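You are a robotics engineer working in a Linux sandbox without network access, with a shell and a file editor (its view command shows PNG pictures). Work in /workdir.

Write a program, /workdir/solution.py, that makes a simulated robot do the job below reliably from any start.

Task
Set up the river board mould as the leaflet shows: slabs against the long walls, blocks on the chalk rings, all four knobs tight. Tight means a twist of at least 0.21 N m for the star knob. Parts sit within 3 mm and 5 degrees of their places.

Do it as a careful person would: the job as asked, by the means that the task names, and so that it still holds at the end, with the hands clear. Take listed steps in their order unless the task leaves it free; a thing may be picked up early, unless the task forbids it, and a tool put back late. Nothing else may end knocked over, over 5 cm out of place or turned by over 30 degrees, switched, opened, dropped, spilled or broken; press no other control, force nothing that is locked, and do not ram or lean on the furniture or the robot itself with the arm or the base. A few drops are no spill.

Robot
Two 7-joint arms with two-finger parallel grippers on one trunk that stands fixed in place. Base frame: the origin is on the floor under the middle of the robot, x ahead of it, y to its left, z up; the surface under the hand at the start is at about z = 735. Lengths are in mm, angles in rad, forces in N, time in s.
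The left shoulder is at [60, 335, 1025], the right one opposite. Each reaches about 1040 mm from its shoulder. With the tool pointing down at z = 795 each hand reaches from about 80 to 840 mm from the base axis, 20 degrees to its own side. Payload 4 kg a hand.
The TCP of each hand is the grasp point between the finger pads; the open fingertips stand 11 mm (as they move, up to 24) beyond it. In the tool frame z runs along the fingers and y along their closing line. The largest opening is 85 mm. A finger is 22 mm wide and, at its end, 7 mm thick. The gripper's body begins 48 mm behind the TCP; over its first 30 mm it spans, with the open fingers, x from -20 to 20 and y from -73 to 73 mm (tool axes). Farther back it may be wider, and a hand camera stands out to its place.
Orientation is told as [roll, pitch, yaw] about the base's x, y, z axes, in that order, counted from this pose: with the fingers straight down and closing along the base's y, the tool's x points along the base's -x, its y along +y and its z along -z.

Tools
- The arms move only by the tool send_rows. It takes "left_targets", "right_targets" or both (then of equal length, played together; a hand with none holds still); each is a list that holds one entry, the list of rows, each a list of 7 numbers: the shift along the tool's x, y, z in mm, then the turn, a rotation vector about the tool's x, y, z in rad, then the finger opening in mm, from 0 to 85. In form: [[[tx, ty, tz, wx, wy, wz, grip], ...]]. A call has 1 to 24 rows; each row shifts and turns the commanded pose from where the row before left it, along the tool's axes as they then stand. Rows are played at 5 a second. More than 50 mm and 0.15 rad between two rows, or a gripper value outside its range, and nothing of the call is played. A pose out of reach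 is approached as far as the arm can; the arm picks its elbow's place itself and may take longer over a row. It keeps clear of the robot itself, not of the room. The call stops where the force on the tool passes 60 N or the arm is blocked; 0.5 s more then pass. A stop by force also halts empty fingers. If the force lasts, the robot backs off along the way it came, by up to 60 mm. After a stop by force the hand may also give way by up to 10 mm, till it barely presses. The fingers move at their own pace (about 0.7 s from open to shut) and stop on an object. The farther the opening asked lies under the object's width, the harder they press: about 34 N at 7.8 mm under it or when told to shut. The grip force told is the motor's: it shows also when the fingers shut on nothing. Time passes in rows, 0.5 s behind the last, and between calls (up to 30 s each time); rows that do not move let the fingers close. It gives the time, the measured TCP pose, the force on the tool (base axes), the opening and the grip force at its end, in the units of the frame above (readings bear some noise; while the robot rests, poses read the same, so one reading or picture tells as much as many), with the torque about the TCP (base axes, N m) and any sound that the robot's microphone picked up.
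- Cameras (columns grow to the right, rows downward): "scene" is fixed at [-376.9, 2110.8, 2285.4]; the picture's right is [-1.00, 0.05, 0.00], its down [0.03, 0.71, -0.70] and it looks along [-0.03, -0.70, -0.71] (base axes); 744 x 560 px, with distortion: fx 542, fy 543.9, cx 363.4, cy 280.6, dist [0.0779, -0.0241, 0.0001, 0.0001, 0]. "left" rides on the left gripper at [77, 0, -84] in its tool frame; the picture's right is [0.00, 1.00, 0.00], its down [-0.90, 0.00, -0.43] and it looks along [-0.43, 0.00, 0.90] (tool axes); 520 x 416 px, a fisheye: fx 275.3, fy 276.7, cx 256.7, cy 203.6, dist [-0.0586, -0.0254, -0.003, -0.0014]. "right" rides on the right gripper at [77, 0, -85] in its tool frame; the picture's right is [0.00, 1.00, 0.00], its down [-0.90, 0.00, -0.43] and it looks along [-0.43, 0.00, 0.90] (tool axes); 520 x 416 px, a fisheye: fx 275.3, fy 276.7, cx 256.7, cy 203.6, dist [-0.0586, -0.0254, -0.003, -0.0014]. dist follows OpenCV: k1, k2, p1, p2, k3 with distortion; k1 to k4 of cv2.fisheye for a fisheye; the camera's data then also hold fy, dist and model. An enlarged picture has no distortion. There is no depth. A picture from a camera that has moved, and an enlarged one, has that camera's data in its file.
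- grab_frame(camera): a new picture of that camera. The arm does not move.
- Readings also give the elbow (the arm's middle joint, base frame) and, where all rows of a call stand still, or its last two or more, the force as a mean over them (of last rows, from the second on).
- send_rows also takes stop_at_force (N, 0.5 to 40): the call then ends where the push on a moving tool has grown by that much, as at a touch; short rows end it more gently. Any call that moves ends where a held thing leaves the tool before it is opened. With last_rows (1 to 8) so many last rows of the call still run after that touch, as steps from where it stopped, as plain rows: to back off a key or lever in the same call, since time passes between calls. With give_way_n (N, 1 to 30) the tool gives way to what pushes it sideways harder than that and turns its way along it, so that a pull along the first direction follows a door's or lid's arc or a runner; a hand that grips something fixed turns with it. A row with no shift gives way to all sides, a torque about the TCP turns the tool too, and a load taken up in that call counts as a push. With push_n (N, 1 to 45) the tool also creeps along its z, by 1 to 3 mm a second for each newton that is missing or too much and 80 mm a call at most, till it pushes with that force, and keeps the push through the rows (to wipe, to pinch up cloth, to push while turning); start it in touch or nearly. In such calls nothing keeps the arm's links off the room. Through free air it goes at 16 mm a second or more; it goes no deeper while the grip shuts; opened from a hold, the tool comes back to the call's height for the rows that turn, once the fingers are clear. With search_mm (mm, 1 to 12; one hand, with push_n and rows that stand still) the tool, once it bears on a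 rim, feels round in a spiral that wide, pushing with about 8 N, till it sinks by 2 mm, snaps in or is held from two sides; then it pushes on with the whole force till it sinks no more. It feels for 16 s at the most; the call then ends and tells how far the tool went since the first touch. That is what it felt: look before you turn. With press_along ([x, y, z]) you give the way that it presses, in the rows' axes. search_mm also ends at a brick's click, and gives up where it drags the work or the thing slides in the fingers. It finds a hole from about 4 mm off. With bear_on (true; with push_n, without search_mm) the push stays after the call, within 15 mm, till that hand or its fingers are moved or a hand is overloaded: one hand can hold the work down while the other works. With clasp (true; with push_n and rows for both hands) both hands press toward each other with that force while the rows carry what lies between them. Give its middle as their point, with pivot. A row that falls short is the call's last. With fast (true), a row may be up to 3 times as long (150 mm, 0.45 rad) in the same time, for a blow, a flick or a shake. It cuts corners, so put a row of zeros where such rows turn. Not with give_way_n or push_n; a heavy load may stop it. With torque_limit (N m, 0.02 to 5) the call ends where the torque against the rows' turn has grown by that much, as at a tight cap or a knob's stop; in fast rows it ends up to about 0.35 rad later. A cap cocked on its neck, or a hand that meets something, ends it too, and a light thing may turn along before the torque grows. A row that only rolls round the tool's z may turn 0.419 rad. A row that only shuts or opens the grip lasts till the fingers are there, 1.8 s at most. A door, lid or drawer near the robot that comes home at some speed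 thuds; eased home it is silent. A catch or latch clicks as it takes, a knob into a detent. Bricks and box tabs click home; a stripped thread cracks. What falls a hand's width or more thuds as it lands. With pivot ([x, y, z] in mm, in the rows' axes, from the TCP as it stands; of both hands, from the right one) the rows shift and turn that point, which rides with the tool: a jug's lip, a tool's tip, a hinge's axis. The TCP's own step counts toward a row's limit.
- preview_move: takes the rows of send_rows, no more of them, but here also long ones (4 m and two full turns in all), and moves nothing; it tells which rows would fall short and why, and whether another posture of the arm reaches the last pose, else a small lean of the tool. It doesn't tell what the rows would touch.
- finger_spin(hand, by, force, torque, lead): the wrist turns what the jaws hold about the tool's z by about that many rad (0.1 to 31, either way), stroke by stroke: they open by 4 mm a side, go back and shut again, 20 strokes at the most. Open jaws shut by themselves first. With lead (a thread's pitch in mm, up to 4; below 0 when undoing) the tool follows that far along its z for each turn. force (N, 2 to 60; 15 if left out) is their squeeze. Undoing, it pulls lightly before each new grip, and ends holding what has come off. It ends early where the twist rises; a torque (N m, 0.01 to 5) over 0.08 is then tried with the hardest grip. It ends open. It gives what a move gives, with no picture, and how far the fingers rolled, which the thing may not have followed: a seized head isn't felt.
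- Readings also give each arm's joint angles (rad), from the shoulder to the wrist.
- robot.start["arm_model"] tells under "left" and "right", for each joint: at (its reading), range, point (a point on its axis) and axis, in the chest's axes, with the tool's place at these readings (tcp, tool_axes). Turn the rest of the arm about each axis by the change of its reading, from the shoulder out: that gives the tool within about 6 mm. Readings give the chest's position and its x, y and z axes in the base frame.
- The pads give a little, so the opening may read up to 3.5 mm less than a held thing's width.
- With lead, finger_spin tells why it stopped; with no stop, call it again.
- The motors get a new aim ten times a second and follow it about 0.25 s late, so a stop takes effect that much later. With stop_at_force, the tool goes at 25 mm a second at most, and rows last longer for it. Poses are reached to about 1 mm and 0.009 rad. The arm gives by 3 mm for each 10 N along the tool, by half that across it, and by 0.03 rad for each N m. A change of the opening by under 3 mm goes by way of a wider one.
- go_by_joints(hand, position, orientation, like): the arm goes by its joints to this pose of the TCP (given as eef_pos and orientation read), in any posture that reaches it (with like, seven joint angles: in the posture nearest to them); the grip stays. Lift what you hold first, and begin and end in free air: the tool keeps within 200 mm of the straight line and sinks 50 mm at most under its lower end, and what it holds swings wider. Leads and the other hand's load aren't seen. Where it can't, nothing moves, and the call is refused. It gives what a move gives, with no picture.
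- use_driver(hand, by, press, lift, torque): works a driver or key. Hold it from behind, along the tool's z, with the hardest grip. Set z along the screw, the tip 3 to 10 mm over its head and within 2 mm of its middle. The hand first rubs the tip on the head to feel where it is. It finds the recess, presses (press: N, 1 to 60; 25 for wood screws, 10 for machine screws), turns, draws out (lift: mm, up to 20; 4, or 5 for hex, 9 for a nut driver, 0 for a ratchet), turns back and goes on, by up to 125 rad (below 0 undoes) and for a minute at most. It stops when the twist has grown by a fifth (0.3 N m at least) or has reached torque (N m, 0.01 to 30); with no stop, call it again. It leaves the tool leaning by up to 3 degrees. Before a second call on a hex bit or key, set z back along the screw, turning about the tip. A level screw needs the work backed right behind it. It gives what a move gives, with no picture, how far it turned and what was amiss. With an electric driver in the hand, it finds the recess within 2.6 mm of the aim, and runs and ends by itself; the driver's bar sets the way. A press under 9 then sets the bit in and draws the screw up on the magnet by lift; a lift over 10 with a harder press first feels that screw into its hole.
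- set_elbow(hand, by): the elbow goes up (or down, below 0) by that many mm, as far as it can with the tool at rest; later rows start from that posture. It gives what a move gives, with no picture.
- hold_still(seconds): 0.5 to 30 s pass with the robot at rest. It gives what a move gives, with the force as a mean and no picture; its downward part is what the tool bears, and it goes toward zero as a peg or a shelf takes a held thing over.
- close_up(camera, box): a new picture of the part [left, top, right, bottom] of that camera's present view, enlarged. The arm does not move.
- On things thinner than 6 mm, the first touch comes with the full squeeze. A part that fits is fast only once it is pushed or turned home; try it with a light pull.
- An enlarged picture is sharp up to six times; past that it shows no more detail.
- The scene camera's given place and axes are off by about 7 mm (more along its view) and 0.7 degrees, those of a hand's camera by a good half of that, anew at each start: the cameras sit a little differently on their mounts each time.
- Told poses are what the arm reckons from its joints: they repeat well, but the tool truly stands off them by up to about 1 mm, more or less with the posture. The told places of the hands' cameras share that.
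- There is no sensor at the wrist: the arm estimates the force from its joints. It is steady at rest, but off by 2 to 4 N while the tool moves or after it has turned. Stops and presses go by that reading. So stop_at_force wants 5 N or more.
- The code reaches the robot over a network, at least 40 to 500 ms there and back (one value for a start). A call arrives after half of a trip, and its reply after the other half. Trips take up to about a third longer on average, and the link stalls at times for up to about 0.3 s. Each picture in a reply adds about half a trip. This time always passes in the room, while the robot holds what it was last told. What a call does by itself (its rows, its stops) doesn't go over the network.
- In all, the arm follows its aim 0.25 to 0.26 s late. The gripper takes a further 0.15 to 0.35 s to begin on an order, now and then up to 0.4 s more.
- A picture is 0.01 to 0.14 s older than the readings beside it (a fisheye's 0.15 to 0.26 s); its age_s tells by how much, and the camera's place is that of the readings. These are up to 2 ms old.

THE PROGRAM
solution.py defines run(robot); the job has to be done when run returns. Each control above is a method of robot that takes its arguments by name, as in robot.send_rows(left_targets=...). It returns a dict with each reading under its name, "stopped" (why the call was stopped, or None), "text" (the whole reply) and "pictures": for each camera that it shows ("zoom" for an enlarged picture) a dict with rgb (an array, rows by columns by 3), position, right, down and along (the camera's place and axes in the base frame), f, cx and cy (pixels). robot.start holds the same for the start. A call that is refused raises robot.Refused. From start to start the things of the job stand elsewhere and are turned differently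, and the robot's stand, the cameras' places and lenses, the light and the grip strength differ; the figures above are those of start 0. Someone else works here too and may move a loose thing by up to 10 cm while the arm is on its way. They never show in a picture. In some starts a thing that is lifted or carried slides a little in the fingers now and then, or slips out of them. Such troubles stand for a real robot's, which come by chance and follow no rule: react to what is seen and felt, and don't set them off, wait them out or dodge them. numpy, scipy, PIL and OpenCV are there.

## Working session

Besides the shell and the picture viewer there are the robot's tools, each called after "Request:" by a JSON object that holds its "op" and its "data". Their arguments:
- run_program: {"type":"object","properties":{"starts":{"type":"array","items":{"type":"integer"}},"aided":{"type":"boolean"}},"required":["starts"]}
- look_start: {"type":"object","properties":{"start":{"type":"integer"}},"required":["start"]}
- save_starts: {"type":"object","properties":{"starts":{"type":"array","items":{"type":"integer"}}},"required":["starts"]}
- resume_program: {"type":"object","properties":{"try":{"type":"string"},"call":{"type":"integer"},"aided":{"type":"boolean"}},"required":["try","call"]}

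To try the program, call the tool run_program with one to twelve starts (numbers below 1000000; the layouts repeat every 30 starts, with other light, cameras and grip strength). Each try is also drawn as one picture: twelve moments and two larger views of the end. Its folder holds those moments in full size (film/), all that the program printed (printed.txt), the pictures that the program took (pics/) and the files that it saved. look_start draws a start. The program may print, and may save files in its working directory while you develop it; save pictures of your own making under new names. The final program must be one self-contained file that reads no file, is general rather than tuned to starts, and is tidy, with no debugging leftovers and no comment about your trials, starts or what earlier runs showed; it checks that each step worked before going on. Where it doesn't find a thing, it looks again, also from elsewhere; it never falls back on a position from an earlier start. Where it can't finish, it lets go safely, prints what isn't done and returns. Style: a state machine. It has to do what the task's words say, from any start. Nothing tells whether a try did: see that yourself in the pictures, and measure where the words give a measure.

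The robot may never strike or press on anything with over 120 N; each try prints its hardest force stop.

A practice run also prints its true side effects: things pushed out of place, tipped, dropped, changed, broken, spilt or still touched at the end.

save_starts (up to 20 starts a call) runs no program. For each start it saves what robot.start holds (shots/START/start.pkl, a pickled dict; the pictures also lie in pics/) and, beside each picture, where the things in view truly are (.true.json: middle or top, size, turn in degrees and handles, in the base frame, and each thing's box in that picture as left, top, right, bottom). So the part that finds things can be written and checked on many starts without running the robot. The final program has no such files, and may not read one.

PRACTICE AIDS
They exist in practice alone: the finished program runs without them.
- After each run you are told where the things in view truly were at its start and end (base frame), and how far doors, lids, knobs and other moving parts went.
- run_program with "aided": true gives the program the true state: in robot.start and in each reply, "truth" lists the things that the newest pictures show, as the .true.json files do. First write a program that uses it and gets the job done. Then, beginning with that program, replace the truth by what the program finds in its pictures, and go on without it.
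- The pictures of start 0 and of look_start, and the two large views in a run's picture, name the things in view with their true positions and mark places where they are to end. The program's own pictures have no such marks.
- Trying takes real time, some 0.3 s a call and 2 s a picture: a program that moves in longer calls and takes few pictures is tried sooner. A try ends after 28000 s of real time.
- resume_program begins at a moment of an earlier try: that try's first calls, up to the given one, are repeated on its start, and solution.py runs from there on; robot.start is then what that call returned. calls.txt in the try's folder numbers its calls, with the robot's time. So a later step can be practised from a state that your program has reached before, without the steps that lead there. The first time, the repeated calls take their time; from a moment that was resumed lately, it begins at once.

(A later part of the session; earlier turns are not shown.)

Request:
{"op": "run_program", "data": {"starts": [16,6,15], "aided": true}}

```text
start 16: the program ran to its end; ended at 480 s after 174 calls; force stops 0; side effects: none; picture: runs/025_start16/film.png
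truly, at the start (base frame, mm): long mould wall middle [540.0, 125.0, 773.0], turned 180.0 degrees; short mould wall middle [439.0, 223.0, 773.0], turned 0.0 degrees; live-edge walnut slab middle [560.0, -282.0, 764.0], turned 0.0 degrees; clamp bar middle [560.0, 275.0, 758.0], turned 0.0 degrees; long mould wall middle [540.0, 175.0, 773.0], turned 180.0 degrees; short mould wall middle [601.0, 223.0, 773.0], turned 0.0 degrees; live-edge walnut slab middle [560.0, -362.0, 764.0], turned 0.0 degrees; clamp bar middle [560.0, -431.0, 758.0], turned 0.0 degrees; hold-down block middle [450.0, 50.0, 762.0], turned -90.0 degrees; hold-down block middle [461.0, -20.0, 762.0], turned 99.0 degrees; hold-down block middle [447.0, -121.0, 762.0], turned 167.0 degrees; hold-down block middle [425.0, -239.0, 762.0], turned 50.0 degrees; round spirit level middle [421.0, -190.0, 760.0], turned -95.0 degrees; star knob middle [398.0, 30.0, 763.0], turned 113.0 degrees; star knob middle [388.0, -21.0, 763.0], turned -90.0 degrees; star knob middle [369.0, -153.0, 763.0], turned 167.0 degrees
truly, at the end (base frame, mm): long mould wall middle [539.0, 182.0, 761.0], turned -169.0 degrees; short mould wall middle [439.0, 223.0, 773.0], turned 0.0 degrees; live-edge walnut slab middle [560.0, -282.0, 764.0], turned 0.0 degrees; clamp bar middle [560.0, 275.0, 758.0], turned 0.0 degrees; long mould wall middle [530.0, 117.0, 773.0], turned 0.0 degrees; short mould wall middle [427.0, 277.0, 765.0], turned -180.0 degrees; live-edge walnut slab middle [560.0, -362.0, 764.0], turned 0.0 degrees; clamp bar middle [560.0, -431.0, 758.0], turned 0.0 degrees; hold-down block middle [450.0, 50.0, 762.0], turned -90.0 degrees; hold-down block middle [461.0, -20.0, 762.0], turned 99.0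 degrees; hold-down block middle [447.0, -121.0, 762.0], turned 167.0 degrees; hold-down block middle [617.0, -94.0, 778.0], turned 83.0 degrees; round spirit level middle [421.0, -190.0, 760.0], turned -95.0 degrees; star knob middle [398.0, 30.0, 763.0], turned 113.0 degrees; star knob middle [388.0, -21.0, 763.0], turned -90.0 degrees; star knob middle [378.0, -324.0, 763.0], turned 110.0 degrees
94 no plan spirit level
94 no plan knob
141 tumble knob a pose was out of reach
144 mess knob a pose was out of reach
240 no plan slab
long mould w [539.0, 182.0, 761.0] -169.0 90
short mould  [427.0, 277.0, 765.0] -180.0 90
hold-down bl [617.0, -94.0, 778.0] 83.0 180
star knob [378.0, -324.0, 763.0] 110.0 180
475 Not done: near long wall, far long wall, right short wall, left short wall, near slab, far slab, near right bl

start 6: the program ran to its end; ended at 355 s after 118 calls; force stops 0; side effects: none; picture: runs/025_start6/film.png
truly, at the start (base frame, mm): long mould wall middle [540.0, 75.0, 773.0], turned -180.0 degrees; short mould wall middle [422.0, 226.0, 773.0], turned 45.0 degrees; live-edge walnut slab middle [560.0, -332.0, 764.0], turned 0.0 degrees; clamp bar middle [605.0, 243.0, 758.0], turned 172.0 degrees; long mould wall middle [540.0, 125.0, 773.0], turned -180.0 degrees; short mould wall middle [601.0, 173.0, 773.0], turned 0.0 degrees; live-edge walnut slab middle [560.0, -412.0, 764.0], turned 0.0 degrees; clamp bar middle [489.0, -536.0, 752.0], turned -51.0 degrees; hold-down block middle [418.0, -7.0, 762.0], turned 112.0 degrees; hold-down block middle [450.0, -58.0, 762.0], turned -90.0 degrees; hold-down block middle [466.0, -123.0, 762.0], turned 15.0 degrees; hold-down block middle [443.0, -217.0, 762.0], turned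 -78.0 degrees; round spirit level middle [366.0, -284.0, 760.0], turned -56.0 degrees; star knob middle [360.0, -3.0, 763.0], turned 102.0 degrees; star knob middle [388.0, -71.0, 763.0], turned -90.0 degrees; star knob middle [382.0, -174.0, 763.0], turned -78.0 degrees
truly, at the end (base frame, mm): long mould wall middle [540.0, 75.0, 773.0], turned -180.0 degrees; short mould wall middle [422.0, 226.0, 773.0], turned 45.0 degrees; live-edge walnut slab middle [560.0, -332.0, 764.0], turned 0.0 degrees; clamp bar middle [605.0, 243.0, 758.0], turned 172.0 degrees; long mould wall middle [540.0, 125.0, 773.0], turned -180.0 degrees; short mould wall middle [601.0, 173.0, 773.0], turned 0.0 degrees; live-edge walnut slab middle [560.0, -412.0, 764.0], turned 0.0 degrees; clamp bar middle [489.0, -536.0, 752.0], turned -51.0 degrees; hold-down block middle [418.0, -7.0, 762.0], turned 112.0 degrees; hold-down block middle [450.0, -58.0, 762.0], turned -90.0 degrees; hold-down block middle [465.0, -111.0, 762.0], turned 19.0 degrees; hold-down block middle [443.0, -217.0, 762.0], turned -78.0 degrees; round spirit level middle [366.0, -284.0, 760.0], turned -56.0 degrees; star knob middle [360.0, -3.0, 763.0], turned 102.0 degrees; star knob middle [388.0, -71.0, 763.0], turned -90.0 degrees; star knob middle [475.0, -151.0, 767.0], turned 75.0 degrees
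106 no plan spirit level
106 no plan knob
154 tumble knob a pose was out of reach
162 mess knob a pose was out of reach
165 APPROACH: a pose was out of reach
165 no grasp block State.RECOVER
173 APPROACH: a pose was out of reach
173 no grasp short wall State.RECOVER
178 APPROACH: a pose was out of reach
178 no grasp long wall State.RECOVER
181 no plan slab
star knob [475.0, -151.0, 767.0] 75.0 90
349 Not done: near long wall, far long wall, right short wall, left short wall, near slab, far slab, near right bl

start 15: the program ran to its end; ended at 594 s after 201 calls; force stops 0; side effects: none; picture: runs/025_start15/film.png
truly, at the start (base frame, mm): long mould wall middle [540.0, 275.0, 773.0], turned -180.0 degrees; short mould wall middle [439.0, 373.0, 773.0], turned 0.0 degrees; live-edge walnut slab middle [560.0, -132.0, 764.0], turned 0.0 degrees; clamp bar middle [560.0, 425.0, 758.0], turned 0.0 degrees; long mould wall middle [540.0, 325.0, 773.0], turned -180.0 degrees; short mould wall middle [601.0, 373.0, 773.0], turned 0.0 degrees; live-edge walnut slab middle [560.0, -212.0, 764.0], turned 0.0 degrees; clamp bar middle [537.0, -281.0, 758.0], turned 180.0 degrees; hold-down block middle [452.0, 235.0, 762.0], turned 162.0 degrees; hold-down block middle [450.0, 142.0, 762.0], turned -90.0 degrees; hold-down block middle [450.0, 84.0, 762.0], turned -90.0 degrees; hold-down block middle [450.0, 26.0, 762.0], turned -90.0 degrees; round spirit level middle [419.0, -79.0, 760.0], turned -53.0 degrees; star knob middle [388.0, 195.0, 763.0], turned -90.0 degrees; star knob middle [388.0, 129.0, 763.0], turned -90.0 degrees; star knob middle [397.0, 77.0, 763.0], turned -2.0 degrees
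truly, at the end (base frame, mm): long mould wall middle [539.0, 323.0, 761.0], turned 174.0 degrees; short mould wall middle [439.0, 373.0, 773.0], turned 0.0 degrees; live-edge walnut slab middle [560.0, -132.0, 764.0], turned 0.0 degrees; clamp bar middle [560.0, 425.0, 758.0], turned 0.0 degrees; long mould wall middle [530.0, 266.0, 773.0], turned 0.0 degrees; short mould wall middle [427.0, 428.0, 765.0], turned -179.0 degrees; live-edge walnut slab middle [570.0, 80.0, 780.0], turned 73.0 degrees; clamp bar middle [537.0, -281.0, 758.0], turned 180.0 degrees; hold-down block middle [590.0, 13.0, 778.0], turned -19.0 degrees; hold-down block middle [450.0, 142.0, 762.0], turned -90.0 degrees; hold-down block middle [450.0, 84.0, 762.0], turned -90.0 degrees; hold-down block middle [450.0, 26.0, 762.0], turned -90.0 degrees; round spirit level middle [419.0, -79.0, 760.0], turned -53.0 degrees; star knob middle [409.0, -195.0, 766.0], turned 66.0 degrees; star knob middle [388.0, 129.0, 763.0], turned -90.0 degrees; star knob middle [397.0, 77.0, 763.0], turned -2.0 degrees
107 no plan spirit level
107 no plan knob
long mould w [539.0, 323.0, 761.0] 174.0 90
short mould  [427.0, 428.0, 765.0] -179.0 90
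live-edge wa [570.0, 80.0, 780.0] 73.0 180
hold-down bl [590.0, 13.0, 778.0] -19.0 180
star knob [409.0, -195.0, 766.0] 66.0 57
588 Not done: near long wall, far long wall, right short wall, left short wall, near slab, far slab, near right bl
```

```bash
cd /workdir; wc -l src/*; cat src/_head.py src/a_geom.py src/b_view.py
```

```text
    12 src/_head.py
   106 src/a_geom.py
    74 src/b_view.py
   198 src/c_edges.py
   184 src/d_parts.py
   209 src/e_find.py
   177 src/f_arm.py
   248 src/g_bench.py
   265 src/h_plan.py
    73 src/h_screw.py
   496 src/i_job.py
  2042 total
import collections
import enum
import functools
import itertools
import math

import cv2
import numpy as np
from scipy.linalg import block_diag
from scipy.spatial.transform import Rotation


# ---------------------------------------------------------------- rigid frames

EX, EY, EZ = np.eye(3)
TOOL_DOWN = np.diag([-1.0, 1.0, -1.0])
LATTICE = np.array(list(itertools.product(np.linspace(-1, 1, 5), repeat=3)))


def turn(vector):
    """Rotation matrix of a rotation vector."""
    return Rotation.from_rotvec(np.array(vector, float)).as_matrix()


def turn_of(rot):
    return Rotation.from_matrix(rot).as_rotvec()


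def about(axis, degrees):
    return turn(np.asarray(axis) * math.radians(degrees))


def frame(place=(0, 0, 0), rot=None):
    pose = np.eye(4)
    pose[:3, 3] = place
    if rot is not None:
        pose[:3, :3] = rot
    return pose


def inverse(pose):
    return frame(-pose[:3, :3].T @ pose[:3, 3], pose[:3, :3].T)


def carry(pose, points):
    return np.asarray(points, float) @ pose[:3, :3].T + pose[:3, 3]


def shifted(pose, by):
    return frame(pose[:3, 3] + by, pose[:3, :3])


def unit(vectors):
    vectors = np.asarray(vectors, float)
    return vectors / (np.linalg.norm(vectors, axis=-1, keepdims=True) + 1e-12)


def size(vector):
    return float(np.linalg.norm(vector))


def angle_between(a, b):
    return math.degrees(math.acos(np.clip(unit(a) @ unit(b), -1, 1)))


def apart(a, b):
    """The distance and the angle in degrees between two poses."""
    return size(a[:3, 3] - b[:3, 3]), math.degrees(size(turn_of(a[:3, :3].T @ b[:3, :3])))


def part_way(a, b, share):
    return frame(a[:3, 3] + share * (b[:3, 3] - a[:3, 3]), turn(share * turn_of(b[:3, :3] @ a[:3, :3].T)) @ a[:3, :3])


def heading(vector):
    return math.degrees(math.atan2(vector[1], vector[0]))


def wrapped(degrees, period=360.0):
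    return (degrees + period / 2) % period - period / 2


def swing(a, b):
    """The least rotation that takes direction a to direction b."""
    return turn(unit(np.cross(a, b)) * math.radians(angle_between(a, b)))


def pointing_down(place, yaw):
    return frame(place, about(EZ, yaw) @ TOOL_DOWN)


def box_between(low, high, pose=None):
    """An oriented box: its pose and its half sizes."""
    low, high = np.minimum(low, high).astype(float), np.maximum(low, high).astype(float)
    middle = frame((low + high) / 2)
    return (middle if pose is None else pose @ middle), (high - low) / 2


def placed(boxes, pose):
    return [(pose @ middle, half) for middle, half in boxes]


def hidden_by(boxes, eye, points, margin=0.0):
    """Which of the points lie behind one of the boxes, seen from the eye."""
    hidden = np.zeros(len(points), bool)
    for middle, half in boxes:
        start = (eye - middle[:3, 3]) @ middle[:3, :3]
        way = (points - eye) @ middle[:3, :3] + 1e-9
        a, b = (-half - margin - start) / way, (half + margin - start) / way
        enter, leave = np.minimum(a, b).max(1), np.maximum(a, b).min(1)
        hidden |= (enter < leave) & (leave > 0) & (enter < 1 - 3.0 / np.linalg.norm(way, axis=1))
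    return hidden


def ramp(values, low, high):
    return np.clip((values - low) / (high - low), 0, 1)


# ---------------------------------------------------------------- pictures

class View:
    """One picture of a hand camera, with the state of that hand when it was taken."""

    def __init__(self, picture, arm):
        self.arm, self.lens = arm, {k: v for k, v in picture.items() if k != "rgb"}
        self.rgb = cv2.GaussianBlur(np.asarray(picture["rgb"], np.float32), (0, 0), 0.6)
        self.tool = told_camera(picture) @ inverse(arm.told_mount)
        self.gap = arm.gap
        self.clear = self.clear_pixels()

    @property
    def camera(self):
        return self.tool @ self.arm.mount

    @property
    def eye(self):
        return self.camera[:3, 3]

    def tint(self):
        """Red over green and blue over green as logarithms, and the brightness, all free of the camera's cast."""
        rgb = self.rgb / self.arm.white / np.percentile(self.rgb.mean(2)[self.clear > 0], 75) + 0.04
        return np.float32([np.log(rgb[..., 0] / rgb[..., 1]), np.log(rgb[..., 2] / rgb[..., 1]), rgb.mean(2)])

    def clear_pixels(self):
        """1 where the picture shows the room, 0 on its border and on the gripper."""
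        v, u = np.indices(self.rgb.shape[:2])
        clear = np.zeros(u.shape, np.uint8)
        clear[4:-4, 4:-4] = 1
        if self.lens.get("model") == "fisheye":
            clear[np.hypot(u - self.lens["cx"], v - self.lens["cy"]) > 0.92 * self.lens["f"]] = 0
        for middle, half in gripper_boxes(self.gap)[:-1]:
            corners = carry(inverse(self.arm.mount) @ middle, LATTICE * (half + 1.5))
            for y in (-0.75, -0.25, 0.25, 0.75):
                pixels = project(self.lens, corners[(np.abs(LATTICE[:, 1] - y) < 0.3) & (corners[:, 2] > 5)])
                cv2.fillConvexPoly(clear, cv2.convexHull(np.round(pixels).astype(np.int32)), 0)
        return clear.astype(np.float32)

    def pixels(self, points):
        return project(self.lens, carry(inverse(self.camera), points))

    def shows(self, pixels):
        return self.sample(pixels, self.clear) > 0.99

    def sample(self, pixels, image=None):
        flat = np.asarray(pixels, np.float32).reshape(-1, 2)
        count = len(flat)
        flat = np.resize(flat, (count // 1024 + 1, 1024, 2))
        image = self.rgb if image is None else image
        values = cv2.remap(image, flat, None, cv2.INTER_LINEAR, borderMode=cv2.BORDER_REPLICATE)
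        return values.reshape(-1, *image.shape[2:])[:count].reshape(*pixels.shape[:-1], *image.shape[2:])


def told_camera(picture):
    u, _, v = np.linalg.svd(np.array([picture["right"], picture["down"], picture["along"]]).T)
    return frame(picture["position"], u @ v)


def project(lens, points):
    """Pixel indices of points given in the camera's own frame."""
    x, y, z = points[..., 0], points[..., 1], points[..., 2]
    if lens.get("model") == "fisheye":
        radius = np.hypot(x, y) + 1e-9
        angle = np.minimum(np.arctan2(radius, z), 1.3)
        k, square = lens["dist"], angle * angle
        scale = angle * (1 + square * (k[0] + square * (k[1] + square * (k[2] + square * k[3])))) / radius
    else:
        scale = 1 / np.maximum(z, 1e-3)
    return np.stack([lens["cx"] - 0.5 + lens["f"] * x * scale,
                     lens["cy"] - 0.5 + lens.get("fy", lens["f"]) * y * scale], -1)
```

```bash
cd /workdir; cat src/c_edges.py src/d_parts.py
```

```text
# ---------------------------------------------------------------- edge models and their fit

SHARP, ROUND = 0, 1
EDGE_REDUNDANCY = 8.0


def edge_rows(points, tangents, face_a, face_b, outward, kind=SHARP, sign=0, weight=1.0):
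    """Edge samples as rows. Sign is +1 where the picture is brighter outside; the last column is the edge's radius."""
    columns = [np.broadcast_to(c, points.shape) for c in (points, tangents, face_a, face_b, outward)]
    return np.hstack(columns + [np.tile([kind, sign, weight, 1.0], (len(points), 1))])


def along_outline(outline, step):
    """Points, tangents and outward normals along an anticlockwise polygon."""
    corners = np.c_[outline, np.zeros(len(outline))]
    sides = np.roll(corners, -1, 0) - corners
    lengths = np.linalg.norm(sides, axis=1)
    counts = np.ceil(lengths / step).astype(int)
    which = np.repeat(np.arange(len(sides)), counts)
    share = np.concatenate([(np.arange(n) + 0.5) / n for n in counts])
    tangents = unit(sides[which])
    return corners[which] + sides[which] * share[:, None], tangents, np.cross(tangents, EZ)


def rim(outline, z, up, step=5.0, sign=0, weight=1.0):
    """The edge between a level face, looking up or down, and the sides under its outline."""
    points, tangents, normals = along_outline(outline, step)
    return edge_rows(points + z * EZ, tangents, up * EZ, normals, normals + up * EZ, SHARP, sign, weight)


def mark(outline, z, up, sign=0, step=5.0, weight=1.0):
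    """The outline of a hole or of a printed patch in a level face."""
    points, tangents, normals = along_outline(outline, step)
    return edge_rows(points + z * EZ, tangents, up * EZ, up * EZ, normals, SHARP, sign, weight)


def uprights(outline, low, high, step=5.0, sign=0, weight=1.0):
    """The upright edges of a prism; those of a rounded side only show as its contour."""
    corners = np.c_[outline, np.zeros(len(outline))]
    after = np.cross(unit(np.roll(corners, -1, 0) - corners), EZ)
    count = max(2, round((high - low) / step))
    heights = (low + (high - low) * (np.arange(count) + 0.5) / count)[:, None] * EZ
    return np.vstack([edge_rows(corner + heights, EZ, a, b, a + b, SHARP if a @ b < 0.5 else ROUND, sign, weight)
                      for corner, a, b in zip(corners, np.roll(after, 1, 0), after) if np.cross(a, b)[2] > 0])


def prism(outline, low, high, step=5.0):
    return np.vstack([rim(outline, high, 1, step), rim(outline, low, -1, step), uprights(outline, low, high, step)])


def surface_points(outline, low, high, step=1.2):
    """Points that cover a prism."""
    border = along_outline(outline, step)[0]
    grid = np.mgrid[border[:, 0].min():border[:, 0].max():step, border[:, 1].min():border[:, 1].max():step]
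    face = [[*p, 0] for p in grid.reshape(2, -1).T if cv2.pointPolygonTest(np.float32(outline), tuple(p), False) > 0]
    heights = np.linspace(low, high, math.ceil((high - low) / step) + 1)
    return np.vstack([border + z * EZ for z in heights] + [face + z * EZ for z in (low, high)])


def circle(radius, x=0.0, y=0.0, count=36):
    angles = np.arange(count) * 2 * np.pi / count
    return np.c_[x + radius * np.cos(angles), y + radius * np.sin(angles)]


def rectangle(x0, x1, y0, y1):
    return np.array([[x0, y0], [x1, y0], [x1, y1], [x0, y1]], float)


def visible_edges(view, edges, pose, blockers=()):
    """The edge samples that a view shows: their rows, places, tangents and search directions."""
    eye = (view.eye - pose[:3, 3]) @ pose[:3, :3]
    rays = unit(eye - edges[:, :3])
    a, b = (rays * edges[:, 6:9]).sum(1), (rays * edges[:, 9:12]).sum(1)
    edges = edges[np.where(edges[:, 15] == ROUND, a * b <= 0, np.maximum(a, b) > 0.12)]
    points = carry(pose, edges[:, :3])
    keep = view.shows(view.pixels(points))
    keep[keep] = ~hidden_by(blockers, view.eye, points[keep])
    edges, points = edges[keep], points[keep]
    tangents = edges[:, 3:6] @ pose[:3, :3].T
    across = unit(np.cross(tangents, points - view.eye))
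    across *= np.where((across * (edges[:, 12:15] @ pose[:3, :3].T)).sum(1) < 0, -1, 1)[:, None]
    return edges, points - across * rounding(edges, eye, across @ pose[:3, :3])[:, None], tangents, across


def rounding(edges, eye, across):
    """How far inward each edge shows because it is slightly rounded, as a contour or between two faces in view."""
    a, b = edges[:, 6:9], edges[:, 9:12]
    corner = ((a + b) * across).sum(1)
    contour = ((eye - edges[:, :3]) * a).sum(1) * ((eye - edges[:, :3]) * b).sum(1) < 0
    return edges[:, 18] * ((a * b).sum(1) < 0.5) * np.where(contour, corner - 1, 0.29 * corner)


def find_edges(view, edges, pose, reach, blockers=()):
    """Search across each visible edge sample. Gives places, directions, offsets, strengths and noise in mm."""
    edges, points, tangents, across = visible_edges(view, edges, pose, blockers)
    if not len(points):
        return points, across, np.zeros(0), np.zeros(0), np.zeros(0), edges
    pixels = view.pixels(points)
    per_mm = view.pixels(points + across) - pixels
    scale = np.linalg.norm(per_mm, axis=1)
    lengthwise = unit(view.pixels(points + tangents) - pixels)
    reach = np.maximum(reach * scale, 1.6)
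    half = min(60, math.ceil(reach.max() / 0.6))
    step = reach / half
    offsets = step[:, None] * np.arange(-half - 1, half + 2)
    line = pixels[:, None] + offsets[..., None] * unit(per_mm)[:, None]
    colours = sum(view.sample(line + side * lengthwise[:, None]) for side in (-1.2, 0, 1.2)) / 3
    slope = np.gradient(np.log(colours + 25), axis=1) / step[:, None, None]
    sign = edges[:, 16:17]
    response = np.linalg.norm(slope, axis=2) * ((sign == 0) | (sign * slope.sum(2) > 0))
    inner = response[:, 1:-1]
    peaks = (inner >= response[:, :-2]) & (inner > response[:, 2:])
    merit = peaks * np.sqrt(inner) * np.exp(-0.7 * (offsets[:, 1:-1] / reach[:, None]) ** 2)
    rows, best = np.arange(len(points)), merit.argmax(1) + 1
    strength = np.clip((response[rows, best] - 0.012) / 0.04, 0, 1) * (merit.max(1) > 0)
    found = offsets[rows, best] + step * crest_near(np.linalg.norm(np.gradient(colours, axis=1), axis=2), best)
    return points, across, found / scale, strength, np.hypot(0.45 / scale, 0.12), edges


def crest_near(profiles, index):
    """How far from an index, to a fraction, each profile has its nearest crest."""
    rows = np.arange(len(profiles))
    around = np.clip(index[:, None] + np.arange(-1, 2), 1, profiles.shape[1] - 2)
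    top = around[rows, profiles[rows[:, None], around].argmax(1)]
    before, peak, after = (profiles[rows, top + k] for k in (-1, 0, 1))
    return top - index + np.clip(0.5 * (before - after) / np.minimum(before - 2 * peak + after, -1e-9), -0.7, 0.7)


def twist_rows(points, directions, centre):
    """How far each point moves along its direction for a small shift and turn about the centre."""
    return np.hstack([directions, np.cross(points - centre, directions)])


def robust_step(rows, offsets, weights, noise, spread, prior, pull):
    """Least squares with outliers weighted down, against a prior (information matrix, wanted step)."""
    step = np.zeros(rows.shape[1])
    for tolerance in (spread, spread / 2, spread / 3, spread / 4):
        misfit = (offsets - rows @ step) / np.maximum(noise, tolerance)
        weighted = rows.T * (weights / noise ** 2 / (1 + misfit ** 2) ** 2)
        step = np.linalg.solve(weighted @ rows + prior, weighted @ offsets + prior @ pull)
    return step


def stiffness(shift, tilt, axes=np.eye(3)):
    """A prior from the play in mm and degrees along and about the given axes."""
    play = np.r_[np.broadcast_to(shift, 3), np.radians(np.broadcast_to(tilt, 3))]
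    both = np.kron(np.eye(2), axes)
    return both @ np.diag(EDGE_REDUNDANCY / play ** 2) @ both.T


def fit_pose(edges, pose, views, reaches, prior, blockers=()):
    """Move a model onto its edges in the views. Gives the pose and the share of its edges that were found."""
    anchor = pose
    if not views:
        return pose, 0.0
    for reach in reaches:
        found = [find_edges(view, edges, pose, reach, blockers) for view in views]
        points, across, offsets, strength, noise, rows = (np.concatenate(part) for part in zip(*found))
        if len(points) < 8:
            return pose, 0.0
        pull = np.r_[anchor[:3, 3] - pose[:3, 3], turn_of(anchor[:3, :3] @ pose[:3, :3].T)]
        terms = twist_rows(points, across, pose[:3, 3])
        step = robust_step(terms, offsets, strength * rows[:, 17], noise, reach, prior, pull)
        pose = frame(pose[:3, 3] + step[:3], turn(step[3:]) @ pose[:3, :3])
    return pose, share_found(offsets - terms @ step, strength, noise, rows)


def edges_as_seen(edges, pose, view, blockers):
    """The edges that a view shows of a model at a known pose, each moved to where it shows."""
    _, across, offsets, strength, _, rows = find_edges(view, edges, pose, 1.5, blockers)
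    rows[:, :3] += across * offsets[:, None] @ pose[:3, :3]
    return rows[strength > 0.5]


def fit_mount(arm, edges, pose, views, reaches):
    """Fit the camera's place on the hand together with the pose of a level model that all the views show."""
    prior = block_diag(stiffness(5.0, 0.5), stiffness([20, 20, 0.05], [0.02, 0.02, 5]))
    for reach in reaches:
        terms, found = [], []
        for view in views:
            points, across, *rest = find_edges(view, edges, pose, reach)
            on_hand = -twist_rows(points, across, view.eye) @ np.kron(np.eye(2), view.camera[:3, :3])
            terms.append(np.hstack([on_hand, twist_rows(points, across, pose[:3, 3])]))
            found.append(rest)
        offsets, strength, noise, rows = (np.concatenate(part) for part in zip(*found))
        back = inverse(arm.mount) @ arm.told_mount
        pull = np.r_[back[:3, 3], turn_of(back[:3, :3]), 0, 0, PLATE_Z - pose[2, 3], turn_of(swing(pose[:3, 2], EZ))]
        step = robust_step(np.vstack(terms), offsets, strength * rows[:, 17], np.hypot(noise, 0.25), reach, prior, pull)
        arm.mount = arm.mount @ frame(step[:3], turn(step[3:6]))
        pose = frame(pose[:3, 3] + step[6:9], turn(step[9:]) @ pose[:3, :3])
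    return pose, share_found(offsets - np.vstack(terms) @ step, strength, noise, rows)


def share_found(misfit, strength, noise, rows):
    close = np.exp(-0.5 * (misfit / (0.25 + 1.3 * noise)) ** 2)
    return float((close * strength) @ rows[:, 17] / rows[:, 17].sum())


# ---------------------------------------------------------------- the kit and the gripper, in mm

TABLE_Z, BOARD_Z, PLATE_Z = 735.0, 753.0, 769.0
STUD_X, STUD_Y, STUD_HEIGHT = 68.0, 55.0, 61.0
STUDS = [(sx * STUD_X, sy * STUD_Y) for sy in (-1, 1) for sx in (-1, 1)]
GROOVE_Y, RECESS_Y, RECESS_DEPTH = 108.0, -152.0, 3.0
PLATE_OUTLINE, PLATE_MIDDLE = rectangle(-85, 85, -175, 135), np.array([0.0, -20.0, 0.0])
BOARD_OUTLINE = rectangle(-165, 165, -375, 375)
TUB_LENGTH, TUB_WIDTH, TUB_Z, CLOTH_Z = 310.0, 240.0, 820.0, 765.0
SLAB_BACK, RING_Y = -23.0, -5.0
LIVE_EDGE = [(100, 15.3), (90, 17.5), (80, 19.3), (70, 20.7), (60, 21.3), (50, 21.5), (40, 22.3), (30, 24.0),
             (20, 25.3), (10, 25.3), (0, 24.0), (-10, 21.0), (-20, 17.0), (-30, 14.3), (-40, 14.0), (-50, 14.7),
             (-60, 15.3), (-80, 15.5), (-100, 15.3)]
FINGER_THICKNESS = 14.0


def tip_reach(gap):
    """How far the fingertips stand beyond the TCP at an opening."""
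    return min(24.3, math.sqrt(56.9 ** 2 - (gap / 2 - 5.4) ** 2) - 32.1)


def gripper_boxes(gap):
    """The gripper, the wrist and the camera as boxes in the tool frame; the first four are the fingers."""
    tip, half = tip_reach(gap), gap / 2
    sided = [([-11, half, tip - 38], [11, half + 7.5, tip]),
             ([-9, half + 7, tip - 38], [9, half + FINGER_THICKNESS, tip - 5]),
             ([-19.5, half, tip - 56], [19.5, half + 16, tip - 38]),
             ([-14, half + 10, tip - 56], [14, half + 28, tip - 38]),
             ([-19.5, min(half, 8), -90], [19.5, 61 + 0.15 * gap, tip - 56])]
    boxes = [box_between(np.multiply(low, [1, s, 1]), np.multiply(high, [1, s, 1]))
             for low, high in sided for s in (-1, 1)]
    return boxes + [box_between([-32, -42, -100], [32, 42, -60.5]), box_between([-46, -46, -300], [46, 46, -100])]


@functools.lru_cache(None)
def gripper_points(gap):
    """Points on the gripper, its wrist and its camera; all but the fingers are taken a little larger."""
    points = []
    for index, (middle, half) in enumerate(gripper_boxes(gap) + [box_between([40, -16, -118], [100, 16, -74])]):
        half = half + (0 if index < 4 else 2)
        step = 3 if index < 4 else 5 if index < 10 else 12
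        grid = np.stack(np.meshgrid(*[np.linspace(-h, h, math.ceil(2 * h / step) + 1) for h in half]), -1).reshape(-1, 3)
        points.append(carry(middle, grid[np.isclose(np.abs(grid), half).any(1)]))
    return np.vstack(points)


def plate_edges(studs_from=3.0):
    studs = [uprights(circle(2.8, x, y), studs_from, STUD_HEIGHT - 3, 2.5) for x, y in STUDS]
    return np.vstack([rim(PLATE_OUTLINE, 0, 1, 8, sign=-1), mark(circle(17, 0, RECESS_Y), 0, 1, sign=1)] + studs)


def long_wall_marks():
    return [mark(circle(4, x, 0, 16), 20 * up, up, weight=2) for x in (-STUD_Y, STUD_Y) for up in (-1, 1)]


def slab_marks():
    return [mark(circle(radius, x, RING_Y), 11, 1, sign)
            for x in (-STUD_Y, STUD_Y) for radius, sign in ((13.0, 1), (14.3, -1))]


def bar_marks():
    return [mark(circle(4.3, x, 0, 20), 5 * up, up, sign=1) for x in (-STUD_X, STUD_X) for up in (-1, 1)]


def knob_marks():
    return [mark(circle(6.8), 10, 1, sign=-1, weight=2), mark(circle(3.4, count=16), 10, 1, sign=1, weight=2),
            mark(circle(3.2, count=16), -10, -1, sign=1)]


def level_marks():
    return [mark(circle(3.7, count=16), 7.5, 1, sign=-1), mark(circle(7.2), 7.5, 1, sign=-1),
            mark(circle(7.7), 7.5, 1, sign=1)]


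def grooved_outline():
    notches = [(sx * x, y) for sx in (1, -1) for x, y in [(115, 8), (115, 3), (101, 3), (101, 8)][::sx]]
    return np.array([(-125, -8), (125, -8), (125, 8)] + notches + [(-125, 8)], float)


def star_outline():
    angles = np.arange(72) * np.pi / 36
    radii = 14.95 - 1.35 * np.cos(6 * angles)
    return np.c_[radii * np.cos(angles), radii * np.sin(angles)]


def tub_outline(length, width, corner=30.0):
    arc = circle(corner, count=24)
    return arc + np.sign(arc + 1e-3 * np.roll(arc, -1, 0)) * [length / 2 - corner, width / 2 - corner]


def tub_edges():
    return np.vstack([mark(tub_outline(TUB_LENGTH - 7, TUB_WIDTH - 7, 26), 0, 1, 1, 8),
                      mark(tub_outline(TUB_LENGTH, TUB_WIDTH), 0, 1, -1, 8)])


def is_red(red, blue, light):
    return ramp(red + blue / 2, 0.2, 0.38)


def is_walnut(red, blue, light):
    return ramp(red + blue / 2, 0.04, 0.1) * ramp(red + blue / 2, 0.42, 0.3)


def is_blue(red, blue, light):
    return ramp(blue - red, 0.3, 0.6)


def is_green(red, blue, light):
    return ramp(blue, -0.25, -0.5) * ramp(red, 0, -0.08)


def is_pine(red, blue, light):
    return ramp(red - blue, 0.14, 0.24) * ramp(np.abs(red + blue / 2), 0.12, 0.06)


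def is_grey(red, blue, light):
    return ramp(np.abs(red) + np.abs(blue), 0.28, 0.14)


def is_black(red, blue, light):
    brass = ramp(blue, -0.3, -0.45) * ramp(red, -0.03, 0.05)
    dark = ramp(light - 0.8 * np.minimum(blue, 0), 0.8, 0.4)
    return np.maximum(brass, dark * ramp(np.abs(red) + np.maximum(blue, 0), 0.26, 0.16))


class Kind:
    """A sort of part: prisms (outline, low, high) with marks on them, and a colour.

    It looks the same after a turn of `period` degrees, and the fingers reach down its sides by one of `depths`.
    """

    def __init__(self, name, prisms, colour, marks, period, depths, edge_radius=1.0):
        self.name, self.colour, self.depths = name, colour, depths
        self.spins = range(0, 360, period)
        self.cloud = np.vstack([surface_points(*layer) for layer in prisms])
        low, high = self.cloud.min(0), self.cloud.max(0)
        self.length, self.width, self.height = np.round(high - low, 1)
        self.hull = (low + high) / 2 + LATTICE * (high - low) / 2
        self.round = self.length < 40
        step = 1.5 if self.round else 4.0
        self.body = np.vstack([prism(*layer, step) for layer in prisms])
        self.body[:, 18] = edge_radius
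        self.edges = np.vstack([self.body, *marks])
        self.box = box_between(low * 0.8, high * 0.8) if self.round else box_between(low, high)

    @property
    def seated_edges(self):
        """The edges to go by in the mould, where studs stand in the holes of the long walls."""
        return self.body if self is LONG_WALL else self.edges

    def span(self, offset):
        """Where the two pads meet the part when they close across it this far from its middle."""
        across = self.cloud[np.abs(self.cloud[:, 0] - offset) < 11, 1]
        return across.min(), across.max()


LONG_WALL = Kind("long wall", [(grooved_outline(), -20, 20)], is_red, long_wall_marks(), 360, (27, 18))
SHORT_WALL = Kind("short wall", [(rectangle(-64, 64, -6, 6), -20, 20)], is_red, (), 180, (27, 18))
SLAB = Kind("slab", [(np.array([(-100, SLAB_BACK), (100, SLAB_BACK)] + LIVE_EDGE), -11, 11)], is_walnut,
            slab_marks(), 360, (14, 8))
BLOCK = Kind("block", [(circle(12, count=48), -9, 9)], is_blue, (), 15, (13,), 2.0)
BAR = Kind("clamp bar", [(rectangle(-86, 86, -12, 12), -5, 5)], is_grey, bar_marks(), 180, (8,))
KNOB = Kind("knob", [(star_outline(), 1, 10), (circle(9), -10, 1)], is_black, knob_marks(), 15, (13,), 2.5)
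LEVEL = Kind("spirit level", [(circle(16, count=48), -7.5, 7)], is_green, level_marks(), 15, (8.5,))
KIT = {LONG_WALL: 2, SHORT_WALL: 2, SLAB: 2, BLOCK: 4, BAR: 2, KNOB: 4, LEVEL: 1}


class Slot:
    """A place that the leaflet shows, in the plate's frame. What guides the part in rises `entry` above it."""

    def __init__(self, name, kind, place, yaw, entry):
        self.name, self.kind, self.entry = f"{name} {kind.name}".strip(), kind, entry
        self.pose = frame(place, about(EZ, yaw))


SIDES, ENDS = {"near": -1, "far": 1}, {"right": -1, "left": 1}
CORNERS = {f"{side} {end}": (x, y) for side, x in SIDES.items() for end, y in ENDS.items()}
LEAFLET = ([Slot(name, LONG_WALL, (STUD_X * x, 0, 20), 90 * x, STUD_HEIGHT) for name, x in SIDES.items()]
           + [Slot(name, SHORT_WALL, (0, GROOVE_Y * y, 20), 0, 40) for name, y in ENDS.items()]
           + [Slot(name, SLAB, (37 * x, 0, 11), 90 * x, 40) for name, x in SIDES.items()]
           + [Slot(name, BLOCK, (42 * x, STUD_Y * y, 31), 0, 0) for name, (x, y) in CORNERS.items()]
           + [Slot(name, BAR, (0, STUD_Y * y, 45), 0, 21) for name, y in ENDS.items()]
           + [Slot(name, KNOB, (STUD_X * x, STUD_Y * y, 60), 0, 11) for name, (x, y) in CORNERS.items()]
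           + [Slot("", LEVEL, (0, RECESS_Y, 7.5 - RECESS_DEPTH), 0, RECESS_DEPTH)])
```

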